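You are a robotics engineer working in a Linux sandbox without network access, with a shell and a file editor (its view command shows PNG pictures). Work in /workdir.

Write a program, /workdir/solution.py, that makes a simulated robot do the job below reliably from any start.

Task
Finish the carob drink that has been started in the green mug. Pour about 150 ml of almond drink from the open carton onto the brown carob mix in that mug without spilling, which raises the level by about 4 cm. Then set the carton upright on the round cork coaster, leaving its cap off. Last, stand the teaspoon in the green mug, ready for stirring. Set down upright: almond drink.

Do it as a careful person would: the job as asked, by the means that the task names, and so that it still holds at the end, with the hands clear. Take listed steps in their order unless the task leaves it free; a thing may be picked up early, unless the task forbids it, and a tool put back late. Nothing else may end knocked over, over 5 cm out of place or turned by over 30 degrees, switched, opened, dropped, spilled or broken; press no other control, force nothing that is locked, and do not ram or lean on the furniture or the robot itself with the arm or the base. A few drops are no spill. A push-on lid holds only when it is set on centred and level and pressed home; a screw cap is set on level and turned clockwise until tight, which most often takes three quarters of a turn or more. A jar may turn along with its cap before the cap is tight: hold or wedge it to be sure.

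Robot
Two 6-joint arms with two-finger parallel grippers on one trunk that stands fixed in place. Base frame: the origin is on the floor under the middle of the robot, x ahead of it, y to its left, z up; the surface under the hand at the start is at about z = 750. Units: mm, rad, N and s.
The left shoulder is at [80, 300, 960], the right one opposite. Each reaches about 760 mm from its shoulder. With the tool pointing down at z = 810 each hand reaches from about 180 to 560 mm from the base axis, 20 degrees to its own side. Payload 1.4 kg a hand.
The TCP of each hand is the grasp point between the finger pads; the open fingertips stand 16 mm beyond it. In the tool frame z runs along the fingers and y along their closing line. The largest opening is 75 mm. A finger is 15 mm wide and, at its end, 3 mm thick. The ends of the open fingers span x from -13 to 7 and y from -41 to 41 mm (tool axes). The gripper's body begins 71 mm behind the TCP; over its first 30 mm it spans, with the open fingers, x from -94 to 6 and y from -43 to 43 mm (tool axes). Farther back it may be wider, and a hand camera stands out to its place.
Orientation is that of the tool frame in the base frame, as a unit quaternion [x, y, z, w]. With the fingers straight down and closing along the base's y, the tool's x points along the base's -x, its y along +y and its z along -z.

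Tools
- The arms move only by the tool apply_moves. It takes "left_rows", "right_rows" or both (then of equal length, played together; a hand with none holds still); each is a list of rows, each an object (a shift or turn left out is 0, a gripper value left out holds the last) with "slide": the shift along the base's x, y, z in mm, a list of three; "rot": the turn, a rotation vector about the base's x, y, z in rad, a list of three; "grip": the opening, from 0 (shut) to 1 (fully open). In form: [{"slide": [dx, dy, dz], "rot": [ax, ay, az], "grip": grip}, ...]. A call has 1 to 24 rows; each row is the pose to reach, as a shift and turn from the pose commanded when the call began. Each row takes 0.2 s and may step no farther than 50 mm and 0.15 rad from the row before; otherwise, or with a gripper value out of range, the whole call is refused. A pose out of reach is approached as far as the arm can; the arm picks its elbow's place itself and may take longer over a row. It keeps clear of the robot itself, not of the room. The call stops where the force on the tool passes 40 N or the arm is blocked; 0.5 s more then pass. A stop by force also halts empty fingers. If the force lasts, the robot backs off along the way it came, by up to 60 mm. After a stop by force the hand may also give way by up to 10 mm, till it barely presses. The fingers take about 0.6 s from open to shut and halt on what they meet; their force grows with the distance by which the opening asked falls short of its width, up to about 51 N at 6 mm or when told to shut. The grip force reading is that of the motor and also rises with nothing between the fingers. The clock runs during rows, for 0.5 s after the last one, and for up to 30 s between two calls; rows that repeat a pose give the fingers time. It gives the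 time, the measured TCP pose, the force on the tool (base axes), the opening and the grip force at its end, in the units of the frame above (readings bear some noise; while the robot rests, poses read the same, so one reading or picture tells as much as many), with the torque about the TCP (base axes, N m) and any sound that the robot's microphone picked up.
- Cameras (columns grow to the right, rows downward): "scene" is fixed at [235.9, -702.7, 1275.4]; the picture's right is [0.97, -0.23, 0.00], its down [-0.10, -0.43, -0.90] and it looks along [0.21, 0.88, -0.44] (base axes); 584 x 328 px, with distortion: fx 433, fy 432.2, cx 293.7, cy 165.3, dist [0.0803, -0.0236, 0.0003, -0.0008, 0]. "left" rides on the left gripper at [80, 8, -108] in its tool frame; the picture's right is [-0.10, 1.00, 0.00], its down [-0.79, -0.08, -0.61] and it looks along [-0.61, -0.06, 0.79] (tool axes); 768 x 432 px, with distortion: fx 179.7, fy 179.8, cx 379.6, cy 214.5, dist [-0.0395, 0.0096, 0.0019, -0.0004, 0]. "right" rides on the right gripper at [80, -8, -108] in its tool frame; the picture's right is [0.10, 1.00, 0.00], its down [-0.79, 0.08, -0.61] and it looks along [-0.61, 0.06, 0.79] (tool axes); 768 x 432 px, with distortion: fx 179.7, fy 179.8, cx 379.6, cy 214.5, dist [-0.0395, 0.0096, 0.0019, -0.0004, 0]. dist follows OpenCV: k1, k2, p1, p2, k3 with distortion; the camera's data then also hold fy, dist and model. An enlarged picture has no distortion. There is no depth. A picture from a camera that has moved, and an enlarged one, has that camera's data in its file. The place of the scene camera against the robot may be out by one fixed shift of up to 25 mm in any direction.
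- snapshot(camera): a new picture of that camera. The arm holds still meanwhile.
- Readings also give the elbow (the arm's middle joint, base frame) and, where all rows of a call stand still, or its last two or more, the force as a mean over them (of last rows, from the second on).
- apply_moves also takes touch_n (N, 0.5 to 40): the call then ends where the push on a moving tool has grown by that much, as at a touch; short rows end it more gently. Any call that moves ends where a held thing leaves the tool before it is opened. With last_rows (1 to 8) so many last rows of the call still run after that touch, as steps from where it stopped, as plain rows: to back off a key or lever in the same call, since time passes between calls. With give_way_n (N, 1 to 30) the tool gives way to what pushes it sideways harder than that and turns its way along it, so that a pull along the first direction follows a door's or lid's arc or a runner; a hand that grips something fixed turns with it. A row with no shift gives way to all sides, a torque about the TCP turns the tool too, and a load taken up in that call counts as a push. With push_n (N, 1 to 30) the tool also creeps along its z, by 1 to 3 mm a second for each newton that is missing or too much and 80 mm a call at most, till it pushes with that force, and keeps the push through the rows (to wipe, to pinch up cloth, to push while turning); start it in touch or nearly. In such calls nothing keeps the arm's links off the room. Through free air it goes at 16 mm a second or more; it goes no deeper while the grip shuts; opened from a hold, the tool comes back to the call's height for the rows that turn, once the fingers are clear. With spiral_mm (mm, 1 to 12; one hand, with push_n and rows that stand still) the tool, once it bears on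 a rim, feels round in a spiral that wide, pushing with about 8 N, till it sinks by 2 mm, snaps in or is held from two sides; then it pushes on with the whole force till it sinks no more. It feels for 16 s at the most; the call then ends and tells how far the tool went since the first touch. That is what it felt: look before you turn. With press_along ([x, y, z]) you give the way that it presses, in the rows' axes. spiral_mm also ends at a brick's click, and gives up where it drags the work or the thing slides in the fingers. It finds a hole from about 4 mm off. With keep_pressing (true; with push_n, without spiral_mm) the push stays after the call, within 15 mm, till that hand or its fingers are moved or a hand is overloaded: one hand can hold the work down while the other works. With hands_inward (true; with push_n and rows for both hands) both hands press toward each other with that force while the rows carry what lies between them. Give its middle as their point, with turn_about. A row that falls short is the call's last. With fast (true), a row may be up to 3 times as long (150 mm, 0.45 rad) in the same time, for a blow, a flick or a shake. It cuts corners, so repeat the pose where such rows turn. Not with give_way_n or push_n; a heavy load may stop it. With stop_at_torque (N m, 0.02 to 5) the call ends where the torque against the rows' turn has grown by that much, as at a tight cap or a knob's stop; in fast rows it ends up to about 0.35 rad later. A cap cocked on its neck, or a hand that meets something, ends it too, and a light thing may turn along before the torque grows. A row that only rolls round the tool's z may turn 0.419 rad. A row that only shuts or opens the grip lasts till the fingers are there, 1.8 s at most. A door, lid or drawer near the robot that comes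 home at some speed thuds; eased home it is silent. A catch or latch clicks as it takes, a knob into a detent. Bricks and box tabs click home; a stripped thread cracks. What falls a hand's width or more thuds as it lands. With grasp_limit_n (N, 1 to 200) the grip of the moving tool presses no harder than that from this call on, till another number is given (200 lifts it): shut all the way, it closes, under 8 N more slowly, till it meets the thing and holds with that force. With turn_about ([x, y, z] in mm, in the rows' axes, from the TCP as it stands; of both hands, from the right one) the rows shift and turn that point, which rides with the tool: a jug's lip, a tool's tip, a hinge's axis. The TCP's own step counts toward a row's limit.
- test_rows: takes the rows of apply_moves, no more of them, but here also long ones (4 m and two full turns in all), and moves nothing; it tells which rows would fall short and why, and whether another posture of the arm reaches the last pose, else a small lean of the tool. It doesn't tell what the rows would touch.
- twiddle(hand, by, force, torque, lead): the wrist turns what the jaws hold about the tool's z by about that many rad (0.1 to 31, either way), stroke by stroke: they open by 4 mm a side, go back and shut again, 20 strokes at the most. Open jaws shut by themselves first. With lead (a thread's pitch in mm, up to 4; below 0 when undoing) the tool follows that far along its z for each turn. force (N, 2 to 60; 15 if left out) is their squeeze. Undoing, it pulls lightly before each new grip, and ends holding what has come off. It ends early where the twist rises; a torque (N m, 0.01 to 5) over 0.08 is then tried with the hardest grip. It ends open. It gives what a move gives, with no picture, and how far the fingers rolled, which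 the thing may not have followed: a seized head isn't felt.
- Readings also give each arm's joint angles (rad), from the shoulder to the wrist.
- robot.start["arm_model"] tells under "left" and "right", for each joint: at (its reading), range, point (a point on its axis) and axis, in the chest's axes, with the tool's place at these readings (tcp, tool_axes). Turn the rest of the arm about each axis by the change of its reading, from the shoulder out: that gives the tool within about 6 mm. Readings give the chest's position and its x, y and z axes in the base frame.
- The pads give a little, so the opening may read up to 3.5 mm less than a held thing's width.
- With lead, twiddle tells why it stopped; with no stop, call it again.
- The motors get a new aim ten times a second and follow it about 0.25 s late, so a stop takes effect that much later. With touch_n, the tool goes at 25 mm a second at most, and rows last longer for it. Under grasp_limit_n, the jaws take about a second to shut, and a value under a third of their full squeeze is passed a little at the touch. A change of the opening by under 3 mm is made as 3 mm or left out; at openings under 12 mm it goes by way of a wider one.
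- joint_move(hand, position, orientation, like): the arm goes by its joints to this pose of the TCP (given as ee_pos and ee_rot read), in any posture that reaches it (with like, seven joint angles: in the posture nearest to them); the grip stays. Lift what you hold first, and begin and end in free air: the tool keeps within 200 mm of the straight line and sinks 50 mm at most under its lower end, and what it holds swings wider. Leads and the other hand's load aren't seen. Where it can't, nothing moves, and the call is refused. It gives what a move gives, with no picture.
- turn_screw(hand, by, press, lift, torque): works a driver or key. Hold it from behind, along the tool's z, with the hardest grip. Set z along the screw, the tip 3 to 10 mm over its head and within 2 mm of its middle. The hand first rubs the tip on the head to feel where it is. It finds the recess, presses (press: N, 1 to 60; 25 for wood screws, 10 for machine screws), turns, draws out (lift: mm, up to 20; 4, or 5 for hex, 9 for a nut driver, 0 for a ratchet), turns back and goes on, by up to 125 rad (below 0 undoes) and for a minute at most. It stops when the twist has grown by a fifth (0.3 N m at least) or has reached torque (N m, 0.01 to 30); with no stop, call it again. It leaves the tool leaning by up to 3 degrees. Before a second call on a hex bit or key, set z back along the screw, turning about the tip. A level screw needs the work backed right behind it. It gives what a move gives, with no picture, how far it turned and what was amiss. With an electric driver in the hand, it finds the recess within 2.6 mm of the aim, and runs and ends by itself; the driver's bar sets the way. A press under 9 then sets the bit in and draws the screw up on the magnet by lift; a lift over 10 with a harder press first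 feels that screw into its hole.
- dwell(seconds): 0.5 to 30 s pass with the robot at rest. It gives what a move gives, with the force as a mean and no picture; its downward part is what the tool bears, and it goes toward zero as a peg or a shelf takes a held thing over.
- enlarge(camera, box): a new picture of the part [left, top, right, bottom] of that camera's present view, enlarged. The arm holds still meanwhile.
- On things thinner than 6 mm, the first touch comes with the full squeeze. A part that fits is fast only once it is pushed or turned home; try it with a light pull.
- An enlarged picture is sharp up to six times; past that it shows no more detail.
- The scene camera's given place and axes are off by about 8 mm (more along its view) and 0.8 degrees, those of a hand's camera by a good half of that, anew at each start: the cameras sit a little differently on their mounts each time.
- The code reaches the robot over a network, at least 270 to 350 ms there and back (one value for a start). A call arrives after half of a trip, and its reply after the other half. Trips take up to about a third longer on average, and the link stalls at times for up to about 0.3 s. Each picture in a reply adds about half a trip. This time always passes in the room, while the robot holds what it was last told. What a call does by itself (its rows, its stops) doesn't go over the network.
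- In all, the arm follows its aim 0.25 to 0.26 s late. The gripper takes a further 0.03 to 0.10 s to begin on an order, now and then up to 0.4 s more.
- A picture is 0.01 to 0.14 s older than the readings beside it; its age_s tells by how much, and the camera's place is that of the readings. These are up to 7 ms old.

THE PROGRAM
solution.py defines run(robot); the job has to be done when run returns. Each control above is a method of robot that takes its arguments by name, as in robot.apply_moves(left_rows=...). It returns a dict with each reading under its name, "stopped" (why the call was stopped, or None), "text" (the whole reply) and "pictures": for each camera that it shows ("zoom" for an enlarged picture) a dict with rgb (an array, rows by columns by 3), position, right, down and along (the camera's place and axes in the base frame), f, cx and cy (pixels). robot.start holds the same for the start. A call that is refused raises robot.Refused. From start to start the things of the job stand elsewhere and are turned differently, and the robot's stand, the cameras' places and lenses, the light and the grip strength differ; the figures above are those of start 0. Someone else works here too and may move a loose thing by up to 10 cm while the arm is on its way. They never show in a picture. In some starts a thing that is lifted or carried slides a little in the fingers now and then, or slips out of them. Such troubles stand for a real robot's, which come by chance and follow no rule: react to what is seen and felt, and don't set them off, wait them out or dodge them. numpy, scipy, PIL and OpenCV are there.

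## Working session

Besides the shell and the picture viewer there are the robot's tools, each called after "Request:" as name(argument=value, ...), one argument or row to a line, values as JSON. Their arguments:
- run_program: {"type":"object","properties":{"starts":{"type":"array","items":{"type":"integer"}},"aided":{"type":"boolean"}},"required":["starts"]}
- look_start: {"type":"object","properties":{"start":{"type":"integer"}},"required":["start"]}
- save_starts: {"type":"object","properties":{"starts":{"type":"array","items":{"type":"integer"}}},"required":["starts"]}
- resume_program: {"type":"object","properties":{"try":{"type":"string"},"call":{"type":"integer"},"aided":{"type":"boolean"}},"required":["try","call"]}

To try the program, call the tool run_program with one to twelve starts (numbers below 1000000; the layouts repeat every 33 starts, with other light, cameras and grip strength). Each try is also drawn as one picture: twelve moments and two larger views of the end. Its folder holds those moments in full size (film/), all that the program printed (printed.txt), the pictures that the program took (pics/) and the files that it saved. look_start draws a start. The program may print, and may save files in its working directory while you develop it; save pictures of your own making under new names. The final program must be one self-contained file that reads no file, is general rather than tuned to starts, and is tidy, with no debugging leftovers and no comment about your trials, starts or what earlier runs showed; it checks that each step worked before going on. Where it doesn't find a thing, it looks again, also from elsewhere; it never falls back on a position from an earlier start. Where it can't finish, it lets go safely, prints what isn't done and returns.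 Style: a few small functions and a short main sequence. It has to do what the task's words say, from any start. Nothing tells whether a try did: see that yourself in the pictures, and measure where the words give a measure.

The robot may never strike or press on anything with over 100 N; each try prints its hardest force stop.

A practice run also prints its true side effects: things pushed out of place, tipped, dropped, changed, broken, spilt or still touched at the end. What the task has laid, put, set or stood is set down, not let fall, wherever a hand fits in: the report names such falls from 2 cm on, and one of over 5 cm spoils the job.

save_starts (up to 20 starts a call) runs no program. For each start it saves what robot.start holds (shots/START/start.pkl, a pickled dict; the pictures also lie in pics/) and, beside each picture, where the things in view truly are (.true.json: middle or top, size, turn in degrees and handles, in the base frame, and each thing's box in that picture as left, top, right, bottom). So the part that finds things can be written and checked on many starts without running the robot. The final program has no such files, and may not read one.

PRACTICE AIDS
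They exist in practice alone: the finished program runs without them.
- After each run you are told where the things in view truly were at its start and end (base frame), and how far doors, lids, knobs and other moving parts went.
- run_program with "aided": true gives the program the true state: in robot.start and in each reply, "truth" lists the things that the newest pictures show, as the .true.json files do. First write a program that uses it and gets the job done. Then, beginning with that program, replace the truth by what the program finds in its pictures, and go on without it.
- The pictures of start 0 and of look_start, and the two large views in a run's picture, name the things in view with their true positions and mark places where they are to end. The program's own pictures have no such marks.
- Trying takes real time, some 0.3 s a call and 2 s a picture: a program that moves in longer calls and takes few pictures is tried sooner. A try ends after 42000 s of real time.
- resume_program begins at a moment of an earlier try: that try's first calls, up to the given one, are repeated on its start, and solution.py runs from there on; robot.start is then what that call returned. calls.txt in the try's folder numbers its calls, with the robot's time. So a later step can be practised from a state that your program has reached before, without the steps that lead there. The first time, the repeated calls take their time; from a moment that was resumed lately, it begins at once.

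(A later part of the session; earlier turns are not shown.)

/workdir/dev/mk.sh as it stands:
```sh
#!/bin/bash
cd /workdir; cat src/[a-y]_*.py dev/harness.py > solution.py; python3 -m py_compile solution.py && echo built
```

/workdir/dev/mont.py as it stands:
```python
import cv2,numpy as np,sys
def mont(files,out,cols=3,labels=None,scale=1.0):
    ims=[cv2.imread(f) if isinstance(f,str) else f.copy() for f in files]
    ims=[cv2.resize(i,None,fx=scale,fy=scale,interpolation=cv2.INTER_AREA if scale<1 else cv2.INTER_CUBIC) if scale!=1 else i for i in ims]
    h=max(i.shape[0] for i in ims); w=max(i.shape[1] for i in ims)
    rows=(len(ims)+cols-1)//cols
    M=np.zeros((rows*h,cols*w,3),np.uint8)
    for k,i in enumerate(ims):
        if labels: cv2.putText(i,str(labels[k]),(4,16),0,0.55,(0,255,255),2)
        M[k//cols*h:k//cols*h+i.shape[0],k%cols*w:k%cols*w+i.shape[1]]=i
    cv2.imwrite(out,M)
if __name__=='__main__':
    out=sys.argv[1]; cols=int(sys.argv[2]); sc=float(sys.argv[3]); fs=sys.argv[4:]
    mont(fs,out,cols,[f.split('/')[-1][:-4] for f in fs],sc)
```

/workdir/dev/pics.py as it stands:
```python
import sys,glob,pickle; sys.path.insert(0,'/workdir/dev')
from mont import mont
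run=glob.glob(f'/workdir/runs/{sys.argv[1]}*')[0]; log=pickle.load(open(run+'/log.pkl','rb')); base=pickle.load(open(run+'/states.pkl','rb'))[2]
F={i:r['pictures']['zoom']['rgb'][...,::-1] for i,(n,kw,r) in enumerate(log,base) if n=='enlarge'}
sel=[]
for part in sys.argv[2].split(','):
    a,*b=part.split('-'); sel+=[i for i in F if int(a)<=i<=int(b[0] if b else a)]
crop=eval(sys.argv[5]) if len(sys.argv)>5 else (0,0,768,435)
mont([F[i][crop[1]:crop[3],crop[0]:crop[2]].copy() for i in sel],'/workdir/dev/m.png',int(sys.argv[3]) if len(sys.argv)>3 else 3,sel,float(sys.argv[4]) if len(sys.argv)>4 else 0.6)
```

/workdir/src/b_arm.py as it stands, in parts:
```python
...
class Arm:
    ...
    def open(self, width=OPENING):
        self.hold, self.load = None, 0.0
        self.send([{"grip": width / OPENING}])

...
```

```bash
cd /workdir; cat src/c_see.py; cat dev/harness.py
```

```text
# ---------------------------------------------------------------- seeing

def picture_pose(picture):
    axes = np.c_[picture["right"], picture["down"], picture["along"]]
    return pose(picture["position"], Rotation.from_matrix(axes).as_matrix())


def project(camera, lens, points):
    """Pixels of points as a pinhole camera sees them; those behind it land far outside the picture."""
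    local = (np.asarray(points, float) - camera[:3, 3]) @ camera[:3, :3]
    return local[..., :2] / np.maximum(local[..., 2:], 1.0) * lens["f"] + [lens["cx"], lens["cy"]]


def ramp(values, low, high):
    return np.clip((values - low) / (high - low), 0, 1).astype(np.float32)


class View:
    """A picture of a hand camera, split into the colour channels by which the things are told apart."""

    def __init__(self, arm, picture, box=None):
        self.arm, self.lens, self.box, self.q = arm, picture, box, arm.joints()
        logs = np.log(cv2.GaussianBlur(picture["rgb"].astype(np.float32), (0, 0), 0.7) + 6)
        light = logs.mean(2)
        if arm.white is None:
            grey = (light > np.percentile(light, 45)) & (np.ptp(logs, axis=2) < 0.4)
            arm.white = np.median((logs - light[..., None])[grey], axis=0)
        red, green, blue = np.moveaxis(logs - arm.white, 2, 0)
        warm, greenness = red - blue, green - np.maximum(red, blue)
        yellowish = ramp(green - blue - 0.8 * (red - green), -0.1, 0.02) * ramp(greenness, 0.1, 0.03)
        cork = ramp(cv2.dilate(cv2.blur(warm, (5, 5)), np.ones((7, 7))), 0.5, 0.62)
        self.grain = max(picture["f"] / 300, 1.0)
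        contrast = cv2.morphologyEx(light, cv2.MORPH_GRADIENT, np.ones((int(2 * self.grain) + 1,) * 2))
        self.channels = {"light": light, "pink": red + blue - 2 * green, "green": ramp(greenness, 0, 0.3),
                         "busy": ramp(contrast, 0.05, 0.17),
                         "cork": ramp(warm, 0.1, 0.6) * yellowish,
                         "beige": ramp(warm, 0.03, 0.3) * yellowish * (1 - cork)}

    def camera(self, error=None):
        return self.arm.pose(self.q, error) @ self.arm.true_mount(error)

    def pixels(self, points):
        return project(self.camera(), self.lens, points)

    def sample(self, channel, pixels):
        """Values of a channel at pixels, NaN outside the picture."""
        return map_coordinates(self.channels[channel], [pixels[..., 1], pixels[..., 0]], order=1, cval=np.nan)

    def from_above(self, channel, z, centre, reach, cell):
        """A channel laid out on the level plane at height z, round a centre; also the steps of that grid."""
        steps = np.arange(-(reach // cell), reach // cell + 1) * cell
        x, y = np.meshgrid(centre[0] + steps, centre[1] + steps, indexing="ij")
        return self.sample(channel, self.pixels(np.dstack([x, y, np.full(x.shape, z)]))), steps


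def mug_shape(u, v):
    """The opening from above, with the green wall showing on the +u side. Gives masks: colour, no colour."""
    r = np.hypot(u, v)
    return (r > 40) & (r < 52) & (u > 22), (r < 33) | ((r > 44) & (r < 54) & (u < 0))


def coaster_shape(u, v):
    r = np.hypot(u, v)
    return r < 46, (r > 55) & (r < 66)


def carton_shape(u, v):
    outside = np.maximum(abs(u) - CARTON[0] / 2, abs(v) - CARTON[1] / 2)
    return (outside < -2) & (np.hypot(u, v) > 20), ((outside > 3) & (outside < 13)) | (np.hypot(u, v) < 10)


def spoon_shape(u, v):
    """The bowl lies on the +u side. The room beyond the two ends counts most, as an edge would run on there."""
    handle = np.maximum(abs(v) - np.interp(u, [-70, 26], [5, 2]), abs(u + 20) - 50)
    outside = np.minimum(handle, 14.5 * (np.hypot((u - 48) / 22, v / 14.5) - 1))
    return outside < 0.8, (outside > 7) * (outside < 20) * np.where(abs(v) < 10, 7, 1)


def matches(layout, steps, shape, angles, strictness=1.0):
    """The places where a shape fits into a layout from above, the best first: score, offset from the centre and angle."""
    cell = steps[1] - steps[0]
    span = np.arange(-(90 // cell), 90 // cell + 1) * cell
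    x, y = np.meshgrid(span, span, indexing="ij")
    layout, scores = np.nan_to_num(layout).astype(np.float32), []
    for angle in angles:
        on, off = shape(x * np.cos(angle) + y * np.sin(angle), y * np.cos(angle) - x * np.sin(angle))
        scores.append(cv2.filter2D(layout, -1, (on / on.sum() - strictness * off / off.sum()).astype(np.float32),
                                   borderType=cv2.BORDER_CONSTANT))
    score = np.max(scores, axis=0)
    for _ in range(5):
        i, j = np.unravel_index(score.argmax(), score.shape)
        yield score[i, j], steps[[i, j]], angles[np.argmax([each[i, j] for each in scores])]
        score[np.hypot(steps[:, None] - steps[i], steps - steps[j]) < 35] = 0


def mug_outline(eye):
    """Edges seen from `eye`, in the thing's own frame: points, their way along the edge and way into the colour."""
    out, towards = ring(np.arange(0, 360, 7.5) * DEG), unit(eye * [1, 1, 0])
    near, heights = out[out @ towards > 0.4], np.linspace(10, 85, 9)
    edges = [(near * 37.9 + 95 * UP, np.cross(UP, near), near), (near * 36.1 + 2 * UP, np.cross(UP, near), -near)]
    cosine = (36.0 + 0.035 * eye[2]) / np.hypot(eye[0], eye[1])
    for side in (-1, 1) if cosine < 0.6 else ():
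        normal = turn("z", side * np.arccos(cosine)) @ towards
        edges.append((np.outer(36.0 + 0.035 * heights, normal) + np.outer(heights, UP), UP, -normal))
    return edges


def coaster_outline(eye):
    out = ring(np.arange(0, 360, 9) * DEG)
    heights = np.where(out @ eye > COASTER_RADIUS, 2.5, 5.6)
    return [(out * 48.4 + np.outer(heights, UP), np.cross(UP, out), -out)]


def carton_outline(eye):
    """The beige parts: the top, the foot of the broad faces and the flap folded down on the narrow faces."""
    edges, spread = [], np.linspace(-0.85, 0.85, 12)
    for normal in ring(np.arange(4) * np.pi / 2):
        along = np.cross(UP, normal)
        edge = normal * [45.3, 29.0, 0] + np.outer(spread, along * CARTON / 2)
        facing, narrow = (eye - edge[0]) @ normal, abs(normal[0]) > 0.5
        if eye[2] > CARTON[2] + 8 and not (facing > 0 and narrow):
            edges.append((edge + CARTON[2] * UP, along, -normal))
        if facing > 25 and not narrow:
            edges.append((edge + UP, along, UP))
        if facing > 25 and narrow:
            edges += [(normal * 46 + 162.5 * UP + np.outer(np.linspace(4, 24, 8), slope), slope, UP)
                      for slope in (UP + along, UP - along)]
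            if eye[2] < CARTON[2]:
                edges.append((edge + CARTON[2] * UP, along, -UP))
    return edges


# For each thing: colour channel, height of its top, shape from above, angles to try and outline
THINGS = {
    "mug": ("green", MUG_TOP, mug_shape, np.arange(0, 360, 20) * DEG, mug_outline),
    "coaster": ("cork", COASTER_TOP, coaster_shape, [0.0], coaster_outline),
    "carton": ("beige", TABLE + CARTON[2], carton_shape, np.arange(0, 180, 7.5) * DEG, carton_outline),
}
# How firmly a fit holds x, y and yaw to their first guess; round things have no yaw to fit
HOLD = {"mug": [0.02, 0.02, 1000], "coaster": [0.02, 0.02, 1000], "carton": [0.02, 0.02, 1]}


def trace(view, name, T, reach):
    """Finds the edges of a thing that is near the pose T: rows of own point, pixel and edge normal; and their share."""
    channel, outline = THINGS[name][0], THINGS[name][4]
    edges = outline(place(np.linalg.inv(T), view.camera()[:3, 3]))
    points, along, inward = (np.vstack([np.broadcast_to(edge[i], edge[0].shape) for edge in edges]) for i in range(3))
    pixels = view.pixels(place(T, points))
    normals = unit(view.pixels(place(T, points + along)) - pixels)[:, ::-1] * [-1, 1]
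    normals *= np.sign(np.sum((view.pixels(place(T, points + inward)) - pixels) * normals, axis=1))[:, None]
    offsets = np.arange(-reach - 1.5, reach + 1.6, 0.25) * view.grain
    profiles = view.sample(channel, pixels[:, None] + normals[:, None] * offsets[:, None])
    rises = np.nan_to_num(profiles[:, 12:] - profiles[:, :-12])
    peaks, index = rises.argmax(1), np.arange(rises.shape[1])
    good = ~np.isnan(profiles).any(1) & (rises.max(1) > 0.35) & (peaks > 1) & (peaks < index[-2])
    weights = np.clip(rises - 0.6 * rises.max(1, keepdims=True), 0, None) * (abs(index - peaks[:, None]) < 8) + 1e-9
    found = pixels + normals * (weights @ offsets[6:-6] / weights.sum(1))[:, None]
    return np.c_[points, found, normals][good], good.mean()


def misfit(view, camera, edges, T):
    """How far the traced edges lie from those of a thing at the pose T, in units of the tracing noise."""
    gaps = project(camera, view.lens, place(T, edges[:, :3])) - edges[:, 3:5]
    return np.sum(gaps * edges[:, 5:7], axis=1) / view.grain


def refine(view, name, guess, frame=standing, hold=None, share=0.4, reach=8):
    """Fits the three numbers of a thing's frame to its edges; gives them and the edges, or None if too few fit."""
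    values, camera, hold = guess, view.camera(), HOLD[name] if hold is None else hold
    for width in (reach, 5, 4):
        edges, found = trace(view, name, frame(*values), width)
        if found < share:
            return None
        values = least_squares(lambda x: np.r_[misfit(view, camera, edges, frame(*x)), (x - guess) * hold],
                               values, loss="soft_l1", x_scale=[1, 1, 0.02]).x
    fitting = abs(misfit(view, camera, edges, frame(*values))) < 3
    return (values, edges) if found * fitting.mean() >= share else None


def spot_thing(view, name, centre=(500, 100), reach=450):
    """Looks for the mug, coaster or carton in one view; gives its spot (x, y, yaw) and traced edges, or None.

    The worse a place matches in colour, the more of the thing's edges have to show there.
    """
    channel, top, shape, angles, _ = THINGS[name]
    for score, offset, angle in matches(*view.from_above(channel, top, centre, reach, 3), shape, angles):
        guess = np.r_[centre[:2] + offset, angle if name == "carton" else 0.0]
        found = score > 0.5 and refine(view, name, guess, share=0.46 / score)
        if found:
            return found
    return None


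def carton_nearby(view, frame):
    """The carton's frame as seen from close by; None if it does not stand about where the given frame has it."""
    def quality(T):
        edges, found = trace(view, "carton", T, 4)
        return found * np.mean(1 / (1 + misfit(view, view.camera(), edges, T) ** 2))

    fits = [refine(view, "carton", guess, lambda *shift: frame @ pose(shift), [0.2, 0.1, 0.2], share=0.28, reach=16)
            for guess in lattice([0], [0, -5, 5, -10, 10], [0, -5, 5])]
    found = max((frame @ pose(fit[0]) for fit in fits if fit and len(fit[1]) >= 12), key=quality, default=None)
    return found if found is not None and np.linalg.norm(found - frame) < 18 else None


def spot_spoon(view, centre, reach, z=TABLE):
    """Looks for the spoon lying level at height z, coarsely and then finely; gives its spot (x, y, yaw), or None."""
    angles = np.arange(0, 360, 5) * DEG
    for cell, span in ((2.5, reach + 90), (1.0, 100)):
        layout, steps = view.from_above("busy", z + 7, centre, span, cell)
        disc = cv2.getStructuringElement(cv2.MORPH_ELLIPSE, (int(12 / cell) + 1,) * 2)
        solid = cv2.morphologyEx(np.nan_to_num(layout), cv2.MORPH_CLOSE, disc)
        score, offset, angle = next(matches(solid, steps, spoon_shape, angles, strictness=2.2))
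        centre, angles = centre[:2] + offset, angle + np.arange(-4, 5) * DEG
    return np.r_[centre, angle] if score > 0.58 else None


def bare_table(view, spoon):
    """Gives a function that tells for points near the spoon how far the table round them is bare, but for the spoon."""
    layout, steps = view.from_above("busy", TABLE, spoon, 250, 2)
    u, v, _ = np.moveaxis(lattice(steps, steps, [0]).reshape(*layout.shape, 3) @ turn("z", spoon[2]), 2, 0)
    bare = (cv2.blur(np.nan_to_num(layout, nan=1), (3, 3)) < 0.55) | ((abs(u) < 86) & (abs(v) < 30))
    room = 2 * cv2.distanceTransform(bare.astype(np.uint8), cv2.DIST_L2, 3)
    return lambda points: map_coordinates(room, (points[:, :2] - spoon[:2] - steps[0]).T / 2, order=0)


def handle_offset(view, mug):
    """From the mug's axis to the middle of its handle; zero if that does not show beside the mug's body."""
    out, foot = ring(np.arange(0, 360, 5) * DEG), np.r_[mug[:2], TABLE]
    loops, eye = out[:, None] * MUG_HANDLE[:, :1] + MUG_HANDLE[:, 1:] * UP, view.camera()[:3, 3] - foot
    sights = np.array([loops + (eye - loops) * (z - loops[..., 2:]) / (eye[2] - loops[..., 2:]) for z in range(0, 100, 19)])
    beside = np.linalg.norm(sights[..., :2], axis=-1).min(0) > MUG_OUTER + 4
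    green = np.mean(beside * (view.sample("green", view.pixels(foot + loops)) > 0.4), axis=1)
    return 55 * unit(out[green == green.max()].mean(0)[:2]) if green.max() >= 0.5 else np.zeros(2)


def drink_level(view, mug, lowest, highest):
    """Height of the drink over the table, read where it meets the far wall of the mug; None if that is unclear."""
    eye, heights = view.camera()[:3, 3], np.arange(lowest - 3, highest + 4, 0.5)
    out = ring(bearing(eye, mug) + np.linspace(-45, 45, 41) * DEG)
    points = np.r_[mug[:2], TABLE] + (33.2 + 0.035 * heights)[:, None, None] * out + heights[:, None, None] * UP
    at_rim = points + (eye - points) * (MUG_TOP - points[..., 2:]) / (eye[2] - points[..., 2:])
    pink = np.where(np.linalg.norm(at_rim[..., :2] - mug[:2], axis=2) < MUG_INNER - 1.5,
                    view.sample("pink", view.pixels(points)), np.nan)
    bands = np.lib.stride_tricks.sliding_window_view(pink, 6, axis=0).mean(2)
    steps = np.ma.masked_invalid(bands[:-8] - bands[8:])
    strength = np.where(steps.count(1) >= 10, np.ma.median(steps, axis=1).filled(0), 0)
    if strength.max() < 0.02:
        return None
    weights = np.clip(strength - 0.7 * strength.max(), 0, None) * (abs(np.arange(len(strength)) - strength.argmax()) < 8)
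    return weights @ (heights[:len(strength)] + 3.25) / weights.sum()


def stream_width(view, mug):
    """The width of the stream, a bright bar across the mug's mouth; 0 if there is none, or only drops."""
    mouth = standing(mug[0], mug[1], bearing(mug, view.camera()[:2, 3]), MUG_TOP)
    points = place(mouth, lattice(np.arange(-15, 15, 0.5), np.arange(-26, 26, 0.25), [0])).reshape(60, -1, 3)
    light = np.exp(view.sample("light", view.pixels(points)))
    excess = light / cv2.morphologyEx(light, cv2.MORPH_OPEN, np.ones((1, 57))) - 1
    profile = np.percentile(cv2.dilate(excess, np.ones((1, 21))), 25, axis=0)
    if not profile.max() > 0.42:
        return 0.0
    near = excess[:, abs(np.arange(len(profile)) - profile.argmax()) < 30]
    return 0.25 * np.median(np.sum(near > near.max(1, keepdims=True) / 2, axis=1))


def matching_pixels(*views):
    """Rows of two pixels, one in each view, that show the same detail."""
    details = (view.channels["light"] - cv2.blur(view.channels["light"], (41, 41)) for view in views)
    sift = cv2.SIFT_create(contrastThreshold=0.02)
    (old, olds), (new, news) = (sift.detectAndCompute(np.uint8(255 * ramp(d, -0.85, 0.85)), None) for d in details)
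    pairs = cv2.BFMatcher().knnMatch(olds, news, 2) if min(len(old), len(new)) > 1 else []
    return np.reshape([old[a.queryIdx].pt + new[a.trainIdx].pt for a, b in pairs if a.distance < 0.75 * b.distance], (-1, 4))


def slid_hold(first, view, hold):
    """The hold on the carton by the print on its near face, given the hold at a first view; None if too little matches.

    The carton can slide down and pivot between the pads; it also rocks sideways a little, which is fitted but not kept.
    """
    def after(down, pivot, rock=0.0):
        return pose([0, rock, down]) @ hold @ pose(rotation=turn("y", pivot * DEG))

    mount, pixels = view.arm.true_mount(), matching_pixels(first, view)
    camera, lens = hold @ mount, first.lens
    rays = np.c_[pixels[:, :2] - [lens["cx"], lens["cy"]], np.full(len(pixels), lens["f"])] @ camera[:3, :3].T
    points = camera[:3, 3] - rays / rays[:, :1] * (camera[0, 3] + CARTON[0] / 2)
    on_face = abs(points[:, 1]) < 26
    if on_face.sum() < 12:
        return None
    fit = least_squares(lambda slide: (project(after(*slide) @ mount, view.lens, points) - pixels[:, 2:])[on_face].ravel(),
                        np.zeros(3), loss="cauchy", f_scale=2)
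    return after(*fit.x[:2]) if np.sum(abs(fit.fun).reshape(-1, 2).max(1) < 3) >= 12 else None


def newcomer(empty, view, mug):
    """The points of the largest thin thing that has come into view over the mug, taken as upright over its middle."""
    before, near = empty.channels["light"], np.ones((5, 5))
    shade = cv2.medianBlur(np.uint8(255 * ramp(view.channels["light"] - before, -1, 1)), 31) / np.float32(127.5) - 1
    after = view.channels["light"] - shade
    view.channels["change"] = np.maximum(after - cv2.dilate(before, near), cv2.erode(before, near) - after)
    aside, height = np.meshgrid(np.arange(-70, 71), np.arange(-30, 71))
    across = ring(bearing(mug, view.camera()[:2, 3]) + np.pi / 2)
    points = np.r_[mug[:2], MUG_TOP] + aside[..., None] * across + height[..., None] * UP
    changed = view.sample("change", view.pixels(points)) > 0.07
    labels = cv2.connectedComponents(cv2.dilate(np.uint8(changed), near))[1]
    return points[changed & (labels == np.bincount(labels[changed], minlength=1).argmax())]


def find_fingertips(views):
    """Pixels of the open fingertips, from pictures of them against different backgrounds; None if unclear."""
    light = np.max([view.channels["light"] - np.percentile(view.channels["light"], 80) for view in views], axis=0)
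    dark = cv2.morphologyEx((light < -0.5).astype(np.uint8), cv2.MORPH_OPEN, np.ones((3, 3), np.uint8))
    count, labels, stats, _ = cv2.connectedComponentsWithStats(dark)
    rooted = [i for i in range(1, count) if i in labels[-1]]
    tips = []
    for i in sorted(rooted, key=lambda i: stats[i, cv2.CC_STAT_AREA])[-2:]:
        top = stats[i, cv2.CC_STAT_TOP]
        tips.append([np.nonzero(labels[top:top + 4] == i)[1].mean(), top])
    expected = project(views[0].arm.mount, views[0].lens, FINGERTIPS)
    if len(tips) != 2 or abs(np.array(sorted(tips)) - expected).max() > 75:
        return None
    return views[0].lens, np.array(sorted(tips))


def gather(views, slack):
    """The places where things were seen to stand, as (name, spot), and the sightings, as (view, place's index, edges).

    A thing that is seen farther than slack from where it was seen before counts as standing in a new place.
    """
    stands, sightings = [], []
    for view, name in itertools.product(views, THINGS):
        found = spot_thing(view, name)
        if found is None:
            continue
        spot, edges = found
        same = [i for i, (other, known) in enumerate(stands)
                if other == name and apart(spot, known) < slack and abs(wrap(spot[2] - known[2], np.pi)) < slack / 100]
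        if not same:
            same, stands = [len(stands)], stands + [(name, spot)]
        edges[:, :2] *= np.sign(np.cos(spot[2] - stands[same[0]][1][2]))
        sightings.append((view, same[0], edges))
    return stands, sightings


def adjust(arms, stands, sightings, tolerance):
    """Fits the arms' errors and the spots together to all traced edges; sets the errors and gives the spots."""
    size, first = len(ERROR_SPREAD), np.array([spot for _, spot in stands])
    hold, views = np.array([HOLD[name] for name, _ in stands]), {view for view, _, _ in sightings}

    def unpack(x):
        return dict(zip(arms, x[:2 * size].reshape(2, -1) * ERROR_SPREAD)), x[2 * size:].reshape(-1, 3)

    def residuals(x):
        errors, spots = unpack(x)
        cameras, frames = {view: view.camera(errors[view.arm]) for view in views}, [standing(*spot) for spot in spots]
        gaps = np.concatenate([misfit(view, cameras[view], edges, frames[i]) for view, i, edges in sightings]) / tolerance
        tips = [(project(arm.true_mount(errors[arm]), arm.tips[0], FINGERTIPS) - arm.tips[1]).ravel() / 2
                for arm in arms if arm.tips]
        return np.concatenate([0.6 * gaps / (1 + gaps ** 2) ** 0.25, x[:2 * size], ((spots - first) * hold).ravel(), *tips])

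    start = np.r_[np.concatenate([arm.error / ERROR_SPREAD for arm in arms]), first.ravel()]
    errors, spots = unpack(least_squares(residuals, start, x_scale="jac", ftol=1e-5, max_nfev=40).x)
    for arm in arms:
        arm.error = errors[arm]
    return spots


def calibrate(arms, views):
    """Works out the arms' errors, going through the views anew as the fit gets better; gives the things' spots."""
    for slack, tolerance in ((120, 3.0), (15, 1.0), (8, 1.0)):
        stands, sightings = gather(views, slack)
        if any(sum(view.arm is arm for view, _, _ in sightings) < 4 for arm in arms):
            raise Trouble("too little of the things is in sight")
        spots = adjust(arms, stands, sightings, tolerance)
    support = np.bincount([i for _, i, _ in sightings], [len(edges) for _, _, edges in sightings])
    return {stands[i][0]: spots[i] for i in np.argsort(support)}



import pickle, os, traceback
np.set_printoptions(precision=0, suppress=True, linewidth=200)
NAMES = {'carton': 'almond drink carton', 'mug': 'mug', 'coaster': 'coaster', 'spoon': 'teaspoon'}
REC = None
def say(*a, key=False):
    line = ' '.join([f'[{REC.n()}]'] + [str(x) for x in a]); REC.lines.append(line)
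    if key: print(line[:260])
class Rec:
    def __init__(s, robot, base=0):
        s._r = robot; s.start = robot.start; s.Refused = robot.Refused; s.log = [('start', {}, robot.start)]; s.truth = {}; s._t(robot.start); s.base = base; s.lines = []; s.states = {}; s.scene = None; s.marks = {}
    def n(s): return s.base + len(s.log) - 1
    def _t(s, r):
        for t in r.get('truth') or []: s.truth[t['name']] = t
    def __getattr__(s, n):
        def f(**kw):
            if s.scene: s.marks[s.n() + 1] = snapshot_state(s.scene)
            r = getattr(s._r, n)(**kw); s.log.append((n, kw, r)); s._t(r)
            if r.get('stopped'): say('!! stopped', r['stopped'][:75], key=s.base == 0)
            for k in r:
                if 'reach' in k or 'short' in k or 'sound' in k or 'hear' in k: say('!!', k, r[k], key=True)
            return r
        return f
    def save(s):
        open('trace.txt', 'w').write('\n'.join(s.lines) + '\n'); pickle.dump((s.states, s.marks, s.base), open('states.pkl', 'wb'))
        if type(s._r).__name__ != 'Replay': pickle.dump(s.log, open('log.pkl', 'wb'))
def true_spot(name):
    t = REC.truth.get(NAMES[name])
    if t is None: return None
    a = np.radians(t['yaw']); c = np.array(t['centre'][:2])
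    return np.r_[c - (18.5 * np.array([np.cos(a), np.sin(a)]) if name == 'mug' else 0), a]
def versus(name, spot):
    t = true_spot(name)
    if t is None or spot is None: return ''
    return f'err {(spot - t)[:2]}' + (f' {np.degrees(wrap(spot[2] - t[2], np.pi if name == "carton" else 2 * np.pi)):.0f}deg' if name in ('carton', 'spoon') else '')
def held(arm, name):
    t = REC.truth.get(NAMES[name])
    if arm.hold is None: return ''
    E = arm.held_pose(); o = f'tilt {np.degrees(np.arccos(E[2, 2])):.1f} load {arm.load:.1f} w {arm.read("grip_width"):.1f}'
    if t is None: return o
    d = t['centre'] - place(E, [0, 0, 101.5 if name == 'carton' else 7])
    return o + f' | true-est own {d @ E[:3, :3]} tilt {t["tilt"]}'
def snapshot_state(scene):
    return dict(spots=dict(scene.spots), rest={k: v for k, v in scene.__dict__.items() if k not in ('left', 'right', 'arms', 'spots', 'first_view')}, arms={a.name: {k: v for k, v in a.__dict__.items() if k not in ('robot', 'readings') and not isinstance(v, View)} for a in scene.arms})
def traced(name, after=None, key=False, state=False):
    f = globals()[name]
    def g(*a, **k):
        if state: say('>', name, f't={REC.log[-1][2].get("clock", "")}')
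        try: r = f(*a, **k)
        except Trouble as e: say(name, 'raised', e); raise
        if after: say(name, after(r, *a, **k), key=key)
        return r
    g.__name__ = name; globals()[name] = g
    for k, v in STEPS.items():
        if v is f: STEPS[k] = g
exec(open('/workdir/dev/traces.py').read())
_Scene = Scene
class Scene(_Scene):
    def __init__(s, robot):
        _Scene.__init__(s, robot); REC.scene = s
_run = run
def run(robot):
    global REC
    REC = Rec(robot)
    try:
        if robot.start['clock'] > 1 and open('/workdir/dev/resume.txt').read().startswith('-'):
            number, call, code = open('/workdir/dev/resume.txt').read().split(None, 2); REC.base = int(call)
            REC.start = pickle.load(open(f'/workdir/shots/{number[1:]}/start.pkl', 'rb')); scene = Scene(REC)
            for a in scene.arms: a.readings = dict(robot.start)
            exec(code, globals(), dict(scene=scene, robot=REC))
        elif robot.start['clock'] > 1:
            name, call, *code = open('/workdir/dev/resume.txt').read().split(None, 2); REC.base = int(call)
            states, marks, _ = pickle.load(open(f'/workdir/runs/{name}/states.pkl', 'rb')); st = marks[int(call) + 1]
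            if states:
                old = pickle.loads(states[max(k for k in states if k <= int(call))]); old['spots'] = st['spots']
                for n in SIDE: old['arms'][n].update(st['arms'][n])
                st = old
            scene = _Scene.__new__(Scene); scene.__dict__.update({'weight': USUAL_WEIGHT, **st['rest']}); scene.spots = st['spots']; scene.arms = []
            for n in SIDE:
                a = Arm.__new__(Arm); a.__dict__.update(st['arms'][n]); a.robot, a.readings = REC, dict(robot.start); scene.arms.append(a)
            scene.left, scene.right = scene.arms; REC.scene = scene
            exec(code[0], globals(), dict(scene=scene, robot=REC))
        else: _run(REC)
    except Exception: print(traceback.format_exc()[-400:])
    finally: REC.save()
```

```bash
cd /workdir/dev; sh mk.sh; cat traces.py
```

```text
built
for n in ('pour_drink', 'set_carton_on_coaster', 'stand_spoon', 'take_carton', 'take_spoon', 'let_go'): traced(n, state=True)
traced('survey', lambda r, sc: [(n, versus(n, s)) for n, s in sc.spots.items()] + [a.tips is not None for a in sc.arms], state=True)
traced('sight', lambda r, arm, name, *a: f'{arm.name} {name} ' + (f'{r[0][:2]} {versus(name, r[0])}' if r else 'NONE'))
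traced('grasp_carton', lambda r, sc, f, g: f'{r} pitch {np.degrees(np.arcsin(-g[2, 2])):.0f} ' + (f'hold-grip {(sc.left.hold - g)[:3, 3]} w {sc.left.held_width}' if r else ''))
traced('drink_level', lambda r, v, mug, *a: f'{r and round(r, 1)} t={REC.scene.left.readings["clock"]} {versus("mug", mug)} {held(REC.scene.left, "carton")}')
traced('stream_width', lambda r, *a: r)
traced('read_level', lambda r, sc: f'{r} {sc.level and round(sc.level, 1)} goal {sc.goal and round(sc.goal, 1)}', key=True)
traced('slid_hold', lambda r, f, v, h: r is not None and f'{(r - h)[:3, 3]} {np.degrees(rotvec(h[:3, :3].T @ r[:3, :3]))[1]:.1f}deg')
traced('check_carton', lambda r, sc: held(sc.left, 'carton'))
traced('coaster_shows', lambda r, v, s: f'{r} {trace(v, "coaster", standing(*s), 8)[1]:.2f}')
traced('newcomer', lambda r, e, v, mug: f'{len(r)} ' + (f'{r[r[:, 2].argmin()] - np.r_[mug[:2], MUG_TOP]}' if len(r) else '') + (f' expect {place(REC.scene.right.held_pose(), SPOON_TIP) - np.r_[mug[:2], MUG_TOP]} {held(REC.scene.right, "spoon")}' if REC.scene.right.hold is not None else ''))
traced('carry', lambda r, sc, g: f'droop {sc.left.droop(sc.left.pose(), sc.left.load):.2f} off {(sc.left.held_pose() - g)[:3, 3]} {held(sc.left, "carton")}')
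traced('set_down', lambda r, sc, f: f'{sc.spots["carton"][:2]} aim {f[:2, 3]}')
traced('touch_down', lambda r, arm, T: f'off {(arm.pose() - T)[:3, 3]}')
traced('grasp_spoon', lambda r, sc, f, g: f'{r} z {g[:3, 2] * 100} w {sc.right.held_width}')
traced('handle_offset', lambda r, *a: np.degrees(np.arctan2(r[1], r[0])).round() if r.any() else None)
traced('lay_spoon', lambda r, sc, f: f'{sc.spots["spoon"][:2]}')
_matches = matches
def matches(layout, steps, shape, *a, **k):
    for r in _matches(layout, steps, shape, *a, **k):
        if shape is spoon_shape and steps[1] - steps[0] == 1: say(f'spoon score {r[0]:.2f}')
        yield r
traced('lift_carton', lambda r, sc: held(sc.left, 'carton') + f' droop {sc.left.droop(sc.left.pose(), sc.left.load):.2f}')
traced('get_ready_to_pour', lambda r, sc: f'heading {np.degrees(r):.0f}')
if os.path.exists('/workdir/dev/only.txt'):
    for k in list(STEPS):
        if STEPS[k].__name__ not in open('/workdir/dev/only.txt').read().split(): del STEPS[k]
```

Request:
resume_program(
  try="036_start107",
  call=76,
  aided=true,
)

```text
start 107: the program ran to its end; ended at 229 s after 34 calls; force stops 0; side effects: almond carton is still touched; picture: runs/041_start107/film.png
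truly, at the start (base frame, mm): almond drink carton middle [363.0, 113.0, 851.0], turned 120.0 degrees; mug middle [526.0, 4.0, 797.0], turned 93.0 degrees; coaster middle [526.0, 279.0, 753.0], turned 5.0 degrees; teaspoon middle [359.0, -100.0, 757.0], turned 44.0 degrees; lid middle [350.0, 320.0, 755.0], turned -90.0 degrees; kitchen scale tare button middle [472.0, 441.0, 769.0], slid to -0.0 (shut 0.0, open 2.0); lid middle [675.0, 275.0, 849.0], turned -75.0 degrees; kitchen scale middle [555.0, 500.0, 759.0], turned -87.0 degrees; carob jar middle [675.0, 275.0, 801.0], turned -75.0 degrees; small dish middle [675.0, -345.0, 763.0], turned -90.0 degrees; napkin middle [561.0, -576.0, 752.0], its own corners [[489.0, -491.0, 751.0], [486.0, -503.0, 752.0], [494.0, -500.0, 753.0], [496.0, -499.0, 755.0]], 27% lying open; small dish middle [715.0, 40.0, 763.0], turned -90.0 degrees
truly, at the end (base frame, mm): almond drink carton middle [508.0, 142.0, 896.0], turned 169.0 degrees; mug middle [526.0, 4.0, 797.0], turned 93.0 degrees; coaster middle [526.0, 279.0, 753.0], turned 5.0 degrees; teaspoon middle [359.0, -100.0, 757.0], turned 44.0 degrees; lid middle [675.0, 275.0, 849.0], turned -75.0 degrees; carob jar middle [675.0, 275.0, 801.0], turned -75.0 degrees; lid middle [350.0, 320.0, 755.0], turned -90.0 degrees; small dish middle [715.0, 40.0, 763.0], turned -90.0 degrees; kitchen scale tare button middle [472.0, 441.0, 769.0], slid to -0.0 (shut 0.0, open 2.0); painted mug middle [790.0, -98.0, 801.0], turned -90.0 degrees; kitchen scale middle [555.0, 500.0, 759.0], turned -87.0 degrees; small dish middle [675.0, -345.0, 763.0], turned -90.0 degrees; syrup bottle flip lid middle [915.0, 120.0, 921.0], turned to -0.0 degrees (shut 0.0, open 150.0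); syrup bottle middle [915.0, 120.0, 833.0], turned -96.0 degrees; lid middle [920.0, 15.0, 844.0], turned -80.0 degrees
truly, parts that move: kitchen scale tare button slides from 0 (shut) to 2 (open) mm: -0 at the start, -0 to -0 on the way, -0 at the end; syrup bottle flip lid turns from 0 (shut) to 150 (open) degrees: -0 at the start, -0 to -0 on the way, -0 at the end
[104] read_level True 23.4 goal 63.4
^^^^^^^
  File "solution.py", line 1271, in pour_once
    run_stream(scene, heading)
    ~~~~~~~~~~^^^^^^^^^^^^^^^^
  File "solution.py", line 1245, in run_stream
    most = max((scene.goal - level + 4.5 * (2 - width)) / YIELD, scene.wet_tilt - 7 * DEG - tilt)
                                                                 ^^^^^^^^^^^^^^
AttributeError: 'Scene' object has no attribute 'wet_tilt'
```

```bash
cd /workdir/dev; sed -i "s/{'weight': USUAL_WEIGHT, \*\*st\['rest'\]}/{'weight': USUAL_WEIGHT, 'wet_tilt': 0.0, 'handle': np.zeros(2), **st['rest']}/" harness.py; sh mk.sh; cat ../runs/041_start107/trace.txt | cut -c1-200
```

```text
built
[76] > pour_drink t=166.7
[76] > take_carton t=166.7
[79] sight left carton NONE
[81] sight left carton NONE
[83] sight left carton NONE
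[85] sight left carton NONE
[87] sight left carton NONE
[89] sight left carton NONE
[91] sight left carton [559. 131.] err [ 1. -3.] -1deg
[99] grasp_carton True pitch 18 hold-grip [-0. -0. -1.] w 58.5
[101] lift_carton tilt 16.4 load 7.9 w 58.1 | true-est own [-1. -0. -6.] tilt 17 droop 0.26
[102] get_ready_to_pour heading -10
[103] slid_hold [0. 0. 0.] 0.1deg
[103] check_carton tilt 16.4 load 7.9 w 58.1 | true-est own [-1. -0. -7.] tilt 17
[104] drink_level 23.4 t=208.9 err [-1.  0.] tilt 16.4 load 7.9 w 58.1 | true-est own [-1. -0. -7.] tilt 17
[104] read_level True 23.4 goal 63.4
[105] carry droop 0.28 off [-24.   4.  15.] tilt 16.4 load 8.0 w 58.1 | true-est own [-1.  0. -5.] tilt 16
[106] slid_hold [0. 0. 0.] 0.4deg
[106] check_carton tilt 16.0 load 8.0 w 58.1 | true-est own [-1.  0. -5.] tilt 16
[109] slid_hold [0. 0. 5.] 1.6deg
[109] check_carton tilt 45.3 load 8.2 w 58.1 | true-est own [ 1. -3. -4.] tilt 46
```

Request:
resume_program(
  try="036_start107",
  call=76,
  aided=true,
)

```text
start 107: the program ran to its end; ended at 338 s after 102 calls; force stops 0; side effects: none; picture: runs/042_start107/film.png
truly, at the start (base frame, mm): almond drink carton middle [363.0, 113.0, 851.0], turned 120.0 degrees; mug middle [526.0, 4.0, 797.0], turned 93.0 degrees; coaster middle [526.0, 279.0, 753.0], turned 5.0 degrees; teaspoon middle [359.0, -100.0, 757.0], turned 44.0 degrees; lid middle [350.0, 320.0, 755.0], turned -90.0 degrees; kitchen scale tare button middle [472.0, 441.0, 769.0], slid to -0.0 (shut 0.0, open 2.0); lid middle [675.0, 275.0, 849.0], turned -75.0 degrees; kitchen scale middle [555.0, 500.0, 759.0], turned -87.0 degrees; carob jar middle [675.0, 275.0, 801.0], turned -75.0 degrees; small dish middle [675.0, -345.0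, 763.0], turned -90.0 degrees; napkin middle [561.0, -576.0, 752.0], its own corners [[489.0, -491.0, 751.0], [486.0, -503.0, 752.0], [494.0, -500.0, 753.0], [496.0, -499.0, 755.0]], 27% lying open; small dish middle [715.0, 40.0, 763.0], turned -90.0 degrees
truly, at the end (base frame, mm): almond drink carton middle [525.0, 283.0, 857.0], turned 159.0 degrees; mug middle [526.0, 4.0, 797.0], turned 93.0 degrees; coaster middle [526.0, 279.0, 753.0], turned 5.0 degrees; teaspoon middle [359.0, -100.0, 757.0], turned 44.0 degrees; lid middle [675.0, 275.0, 849.0], turned -75.0 degrees; carob jar middle [675.0, 275.0, 801.0], turned -75.0 degrees; kitchen scale tare button middle [472.0, 441.0, 769.0], slid to -0.0 (shut 0.0, open 2.0); lid middle [350.0, 320.0, 755.0], turned -90.0 degrees; kitchen scale middle [555.0, 500.0, 759.0], turned -87.0 degrees
truly, parts that move: kitchen scale tare button slides from 0 (shut) to 2 (open) mm: -0 at the start, -0 to -0 on the way, -0 at the end; syrup bottle flip lid turns from 0 (shut) to 150 (open) degrees: -0 at the start, -0 to -0 on the way, -0 at the end
[106] read_level True 24.2 goal 64.2
[141] read_level True 60.8 goal 64.2
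set_carton_on_coaster: the right arm finds no free way
```

```bash
cd /workdir/dev; cat ../runs/042_start107/trace.txt | cut -c1-170
```

```text
[76] > pour_drink t=166.7
[76] > take_carton t=166.7
[79] sight left carton NONE
[81] sight left carton NONE
[83] sight left carton NONE
[85] sight left carton NONE
[89] sight left carton NONE
[91] sight left carton NONE
[93] sight left carton [559. 132.] err [ 1. -2.] -1deg
[101] grasp_carton True pitch 18 hold-grip [ 0. -0.  0.] w 58.1
[103] lift_carton tilt 16.4 load 8.0 w 58.1 | true-est own [ 0.  1. -5.] tilt 17 droop 0.27
[104] get_ready_to_pour heading -10
[105] slid_hold [0. 0. 0.] -0.0deg
[105] check_carton tilt 16.4 load 8.0 w 58.1 | true-est own [ 0.  1. -6.] tilt 17
[106] drink_level 24.2 t=210.8 err [-1.  0.] tilt 16.4 load 8.0 w 58.1 | true-est own [-0.  1. -6.] tilt 17
[106] read_level True 24.2 goal 64.2
[107] carry droop 0.29 off [-25.   3.  15.] tilt 16.5 load 8.3 w 58.1 | true-est own [ 2.  1. -7.] tilt 11
[108] slid_hold [0. 0. 3.] 5.4deg
[108] check_carton tilt 11.1 load 8.3 w 58.1 | true-est own [-1.  1. -5.] tilt 11
[111] slid_hold [0. 0. 3.] 5.3deg
[111] check_carton tilt 45.3 load 8.2 w 58.1 | true-est own [ 2. -3. -4.] tilt 46
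[113] stream_width 0.0
[113] drink_level 24.1 t=228.5 err [-1. -0.] tilt 51.0 load 8.6 w 58.1 | true-est own [ 2. -4. -4.] tilt 51
[115] stream_width 0.0
[115] drink_level 23.6 t=230.8 err [-1. -0.] tilt 54.9 load 8.2 w 58.1 | true-est own [ 3. -4. -4.] tilt 55
[117] stream_width 0.0
[117] drink_level 23.4 t=233.0 err [-0. -0.] tilt 59.8 load 8.4 w 58.1 | true-est own [ 3. -4. -4.] tilt 60
[119] stream_width 0.0
[119] drink_level 23.7 t=235.2 err [-0. -0.] tilt 63.9 load 8.5 w 58.1 | true-est own [ 3. -4. -4.] tilt 64
[121] stream_width 0.0
[121] drink_level 24.1 t=237.4 err [-0. -0.] tilt 68.8 load 8.2 w 58.1 | true-est own [ 4. -3. -2.] tilt 69
[123] stream_width 0.0
[123] drink_level 25.1 t=239.6 err [-0. -0.] tilt 73.2 load 8.8 w 58.1 | true-est own [ 3. -4. -2.] tilt 74
[127] stream_width 0.0
[127] drink_level 24.7 t=242.0 err [-1. -0.] tilt 77.8 load 8.3 w 58.1 | true-est own [ 4. -4. -3.] tilt 78
[129] stream_width 0.0
[129] drink_level 25.3 t=246.0 err [-1. -0.] tilt 83.0 load 8.9 w 58.1 | true-est own [ 4. -3. -0.] tilt 83
[131] stream_width 4.0
[131] drink_level 35.3 t=248.2 err [-1. -0.] tilt 86.9 load 7.9 w 58.1 | true-est own [ 4. -4. -1.] tilt 87
[132] stream_width 3.75
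[132] drink_level 33.8 t=248.2 err [-1. -0.] tilt 86.9 load 7.9 w 58.1 | true-est own [ 4. -4. -1.] tilt 87
[133] stream_width 3.5
[133] drink_level 37.9 t=248.2 err [-1. -1.] tilt 86.9 load 7.9 w 58.1 | true-est own [ 4. -4. -1.] tilt 87
[134] stream_width 2.75
[134] drink_level 40.5 t=248.2 err [-1. -1.] tilt 86.9 load 7.9 w 58.1 | true-est own [ 4. -4. -1.] tilt 88
[136] stream_width 3.75
[136] drink_level 50.3 t=252.0 err [-0. -1.] tilt 89.1 load 6.8 w 58.1 | true-est own [ 3. -3.  0.] tilt 90
[137] stream_width 3.5
[137] drink_level 55.2 t=252.0 err [-1. -1.] tilt 89.1 load 6.8 w 58.1 | true-est own [ 3. -3.  0.] tilt 90
[138] stream_width 3.5
[138] drink_level 56.9 t=252.0 err [-1. -1.] tilt 89.1 load 6.8 w 58.1 | true-est own [ 3. -3.  0.] tilt 90
[139] stream_width 3.25
[139] drink_level 58.7 t=252.0 err [-0. -1.] tilt 89.1 load 6.8 w 58.1 | true-est own [ 3. -3.  0.] tilt 90
[141] drink_level 60.8 t=259.6 err [-0. -1.] tilt 13.6 load 5.9 w 57.7 | true-est own [-0. -1. -5.] tilt 13
[141] read_level True 60.8 goal 64.2
[141] > set_carton_on_coaster t=
[143] sight right coaster NONE
[143] set_carton_on_coaster raised the right arm finds no free way
[143] > let_go t=
[144] slid_hold [0. 0. 3.] 5.3deg
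[147] set_down [494. 136.] aim [493. 138.]
[151] > set_carton_on_coaster t=285.4
[151] > take_carton t=285.4
[154] sight left carton [497. 138.] err [ 0. -0.] 0deg
[162] grasp_carton True pitch 18 hold-grip [ 0. -0. -1.] w 58.1
[164] lift_carton tilt 17.1 load 6.7 w 58.1 | true-est own [-0. -1. -6.] tilt 18 droop 0.26
[166] sight right coaster [523. 280.] err [-3.  1.]
[168] slid_hold [0. 0. 0.] 0.1deg
[168] check_carton tilt 17.0 load 6.7 w 58.1 | true-est own [-0. -1. -6.] tilt 18
[169] carry droop 0.22 off [-1.  4.  2.] tilt 1.0 load 6.4 w 58.1 | true-est own [-0. -0. -5.] tilt 3
[170] slid_hold [0. 0. 3.] 3.0deg
[170] check_carton tilt 3.0 load 6.4 w 58.1 | true-est own [-1. -0. -3.] tilt 3
[171] coaster_shows True 0.90
[174] set_down [526. 281.] aim [523. 280.]
[178] sight left carton [529. 280.] err [ 4. -3.] -1deg
[178] coaster_shows True 0.75
```

View /workdir/runs/042_start107/film.png

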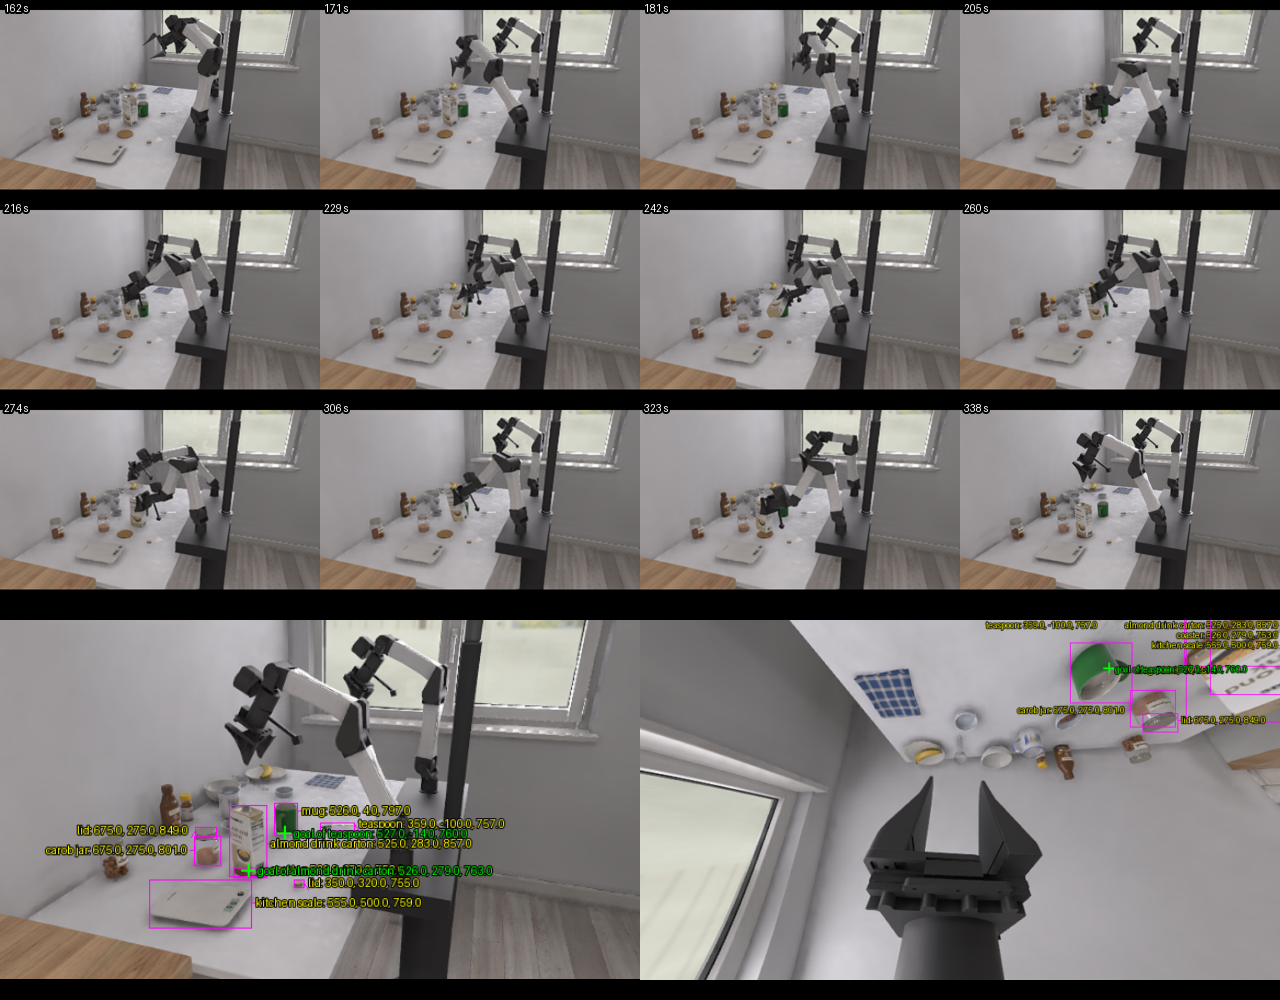

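```bash
cd /workdir/dev; python3 pics.py 042_start107 "139-143" 3 0.6
```

```text
(no output)
```

View /workdir/dev/m.png

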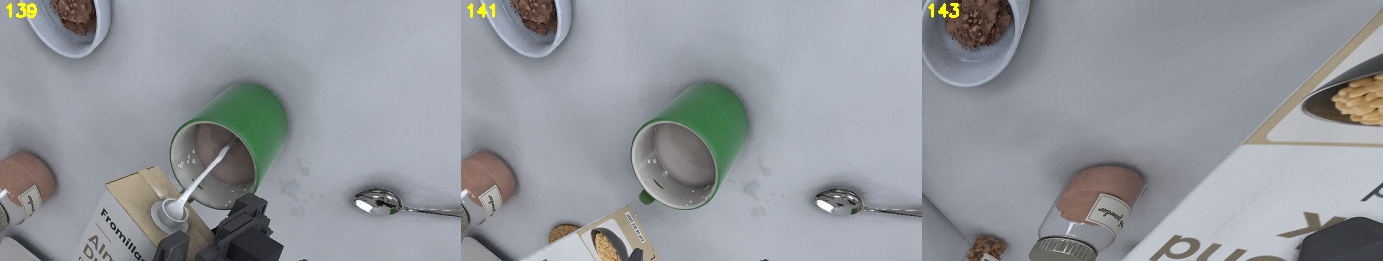

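```bash
cd /workdir/dev; python3 pics.py 042_start107 "106-106" 3 0.6; python3 - <<'E'
import pickle, numpy as np, sys
sys.path.insert(0,'.')
states,marks,base=pickle.load(open('../runs/042_start107/states.pkl','rb'))
for k in (77,142,143,144,166): print(k, {n:v.round(0) for n,v in marks[k]['spots'].items()})
E
```

```text
77 {'coaster': array([522., 277.,  -0.]), 'mug': array([523., -17.,   0.]), 'carton': array([556., 131.,   3.])}
142 {'coaster': array([522., 277.,  -0.]), 'mug': array([527., -15.,   0.])}
143 {'coaster': array([522., 277.,  -0.]), 'mug': array([527., -15.,   0.])}
144 {'coaster': array([522., 277.,  -0.]), 'mug': array([527., -15.,   0.])}
166 {'coaster': array([522., 277.,  -0.]), 'mug': array([527., -15.,   0.])}
```

View /workdir/dev/m.png

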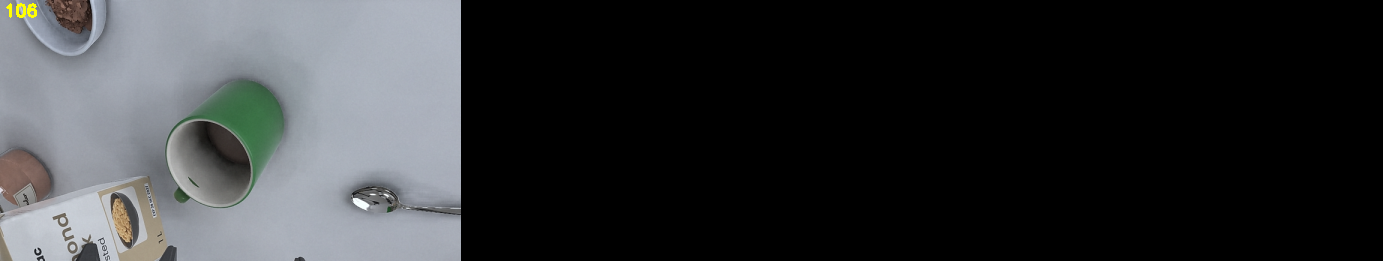

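```bash
cd /workdir/dev; cat pics.py; python3 pics.py 042_start107 "127-141" 3 0.7
```

```text
import sys,glob,pickle; sys.path.insert(0,'/workdir/dev')
from mont import mont
run=glob.glob(f'/workdir/runs/{sys.argv[1]}*')[0]; log=pickle.load(open(run+'/log.pkl','rb')); base=pickle.load(open(run+'/states.pkl','rb'))[2]
F={i:r['pictures']['zoom']['rgb'][...,::-1] for i,(n,kw,r) in enumerate(log,base) if n=='enlarge'}
sel=[]
for part in sys.argv[2].split(','):
    a,*b=part.split('-'); sel+=[i for i in F if int(a)<=i<=int(b[0] if b else a)]
crop=eval(sys.argv[5]) if len(sys.argv)>5 else (0,0,768,435)
mont([F[i][crop[1]:crop[3],crop[0]:crop[2]].copy() for i in sel],'/workdir/dev/m.png',int(sys.argv[3]) if len(sys.argv)>3 else 3,sel,float(sys.argv[4]) if len(sys.argv)>4 else 0.6)
```

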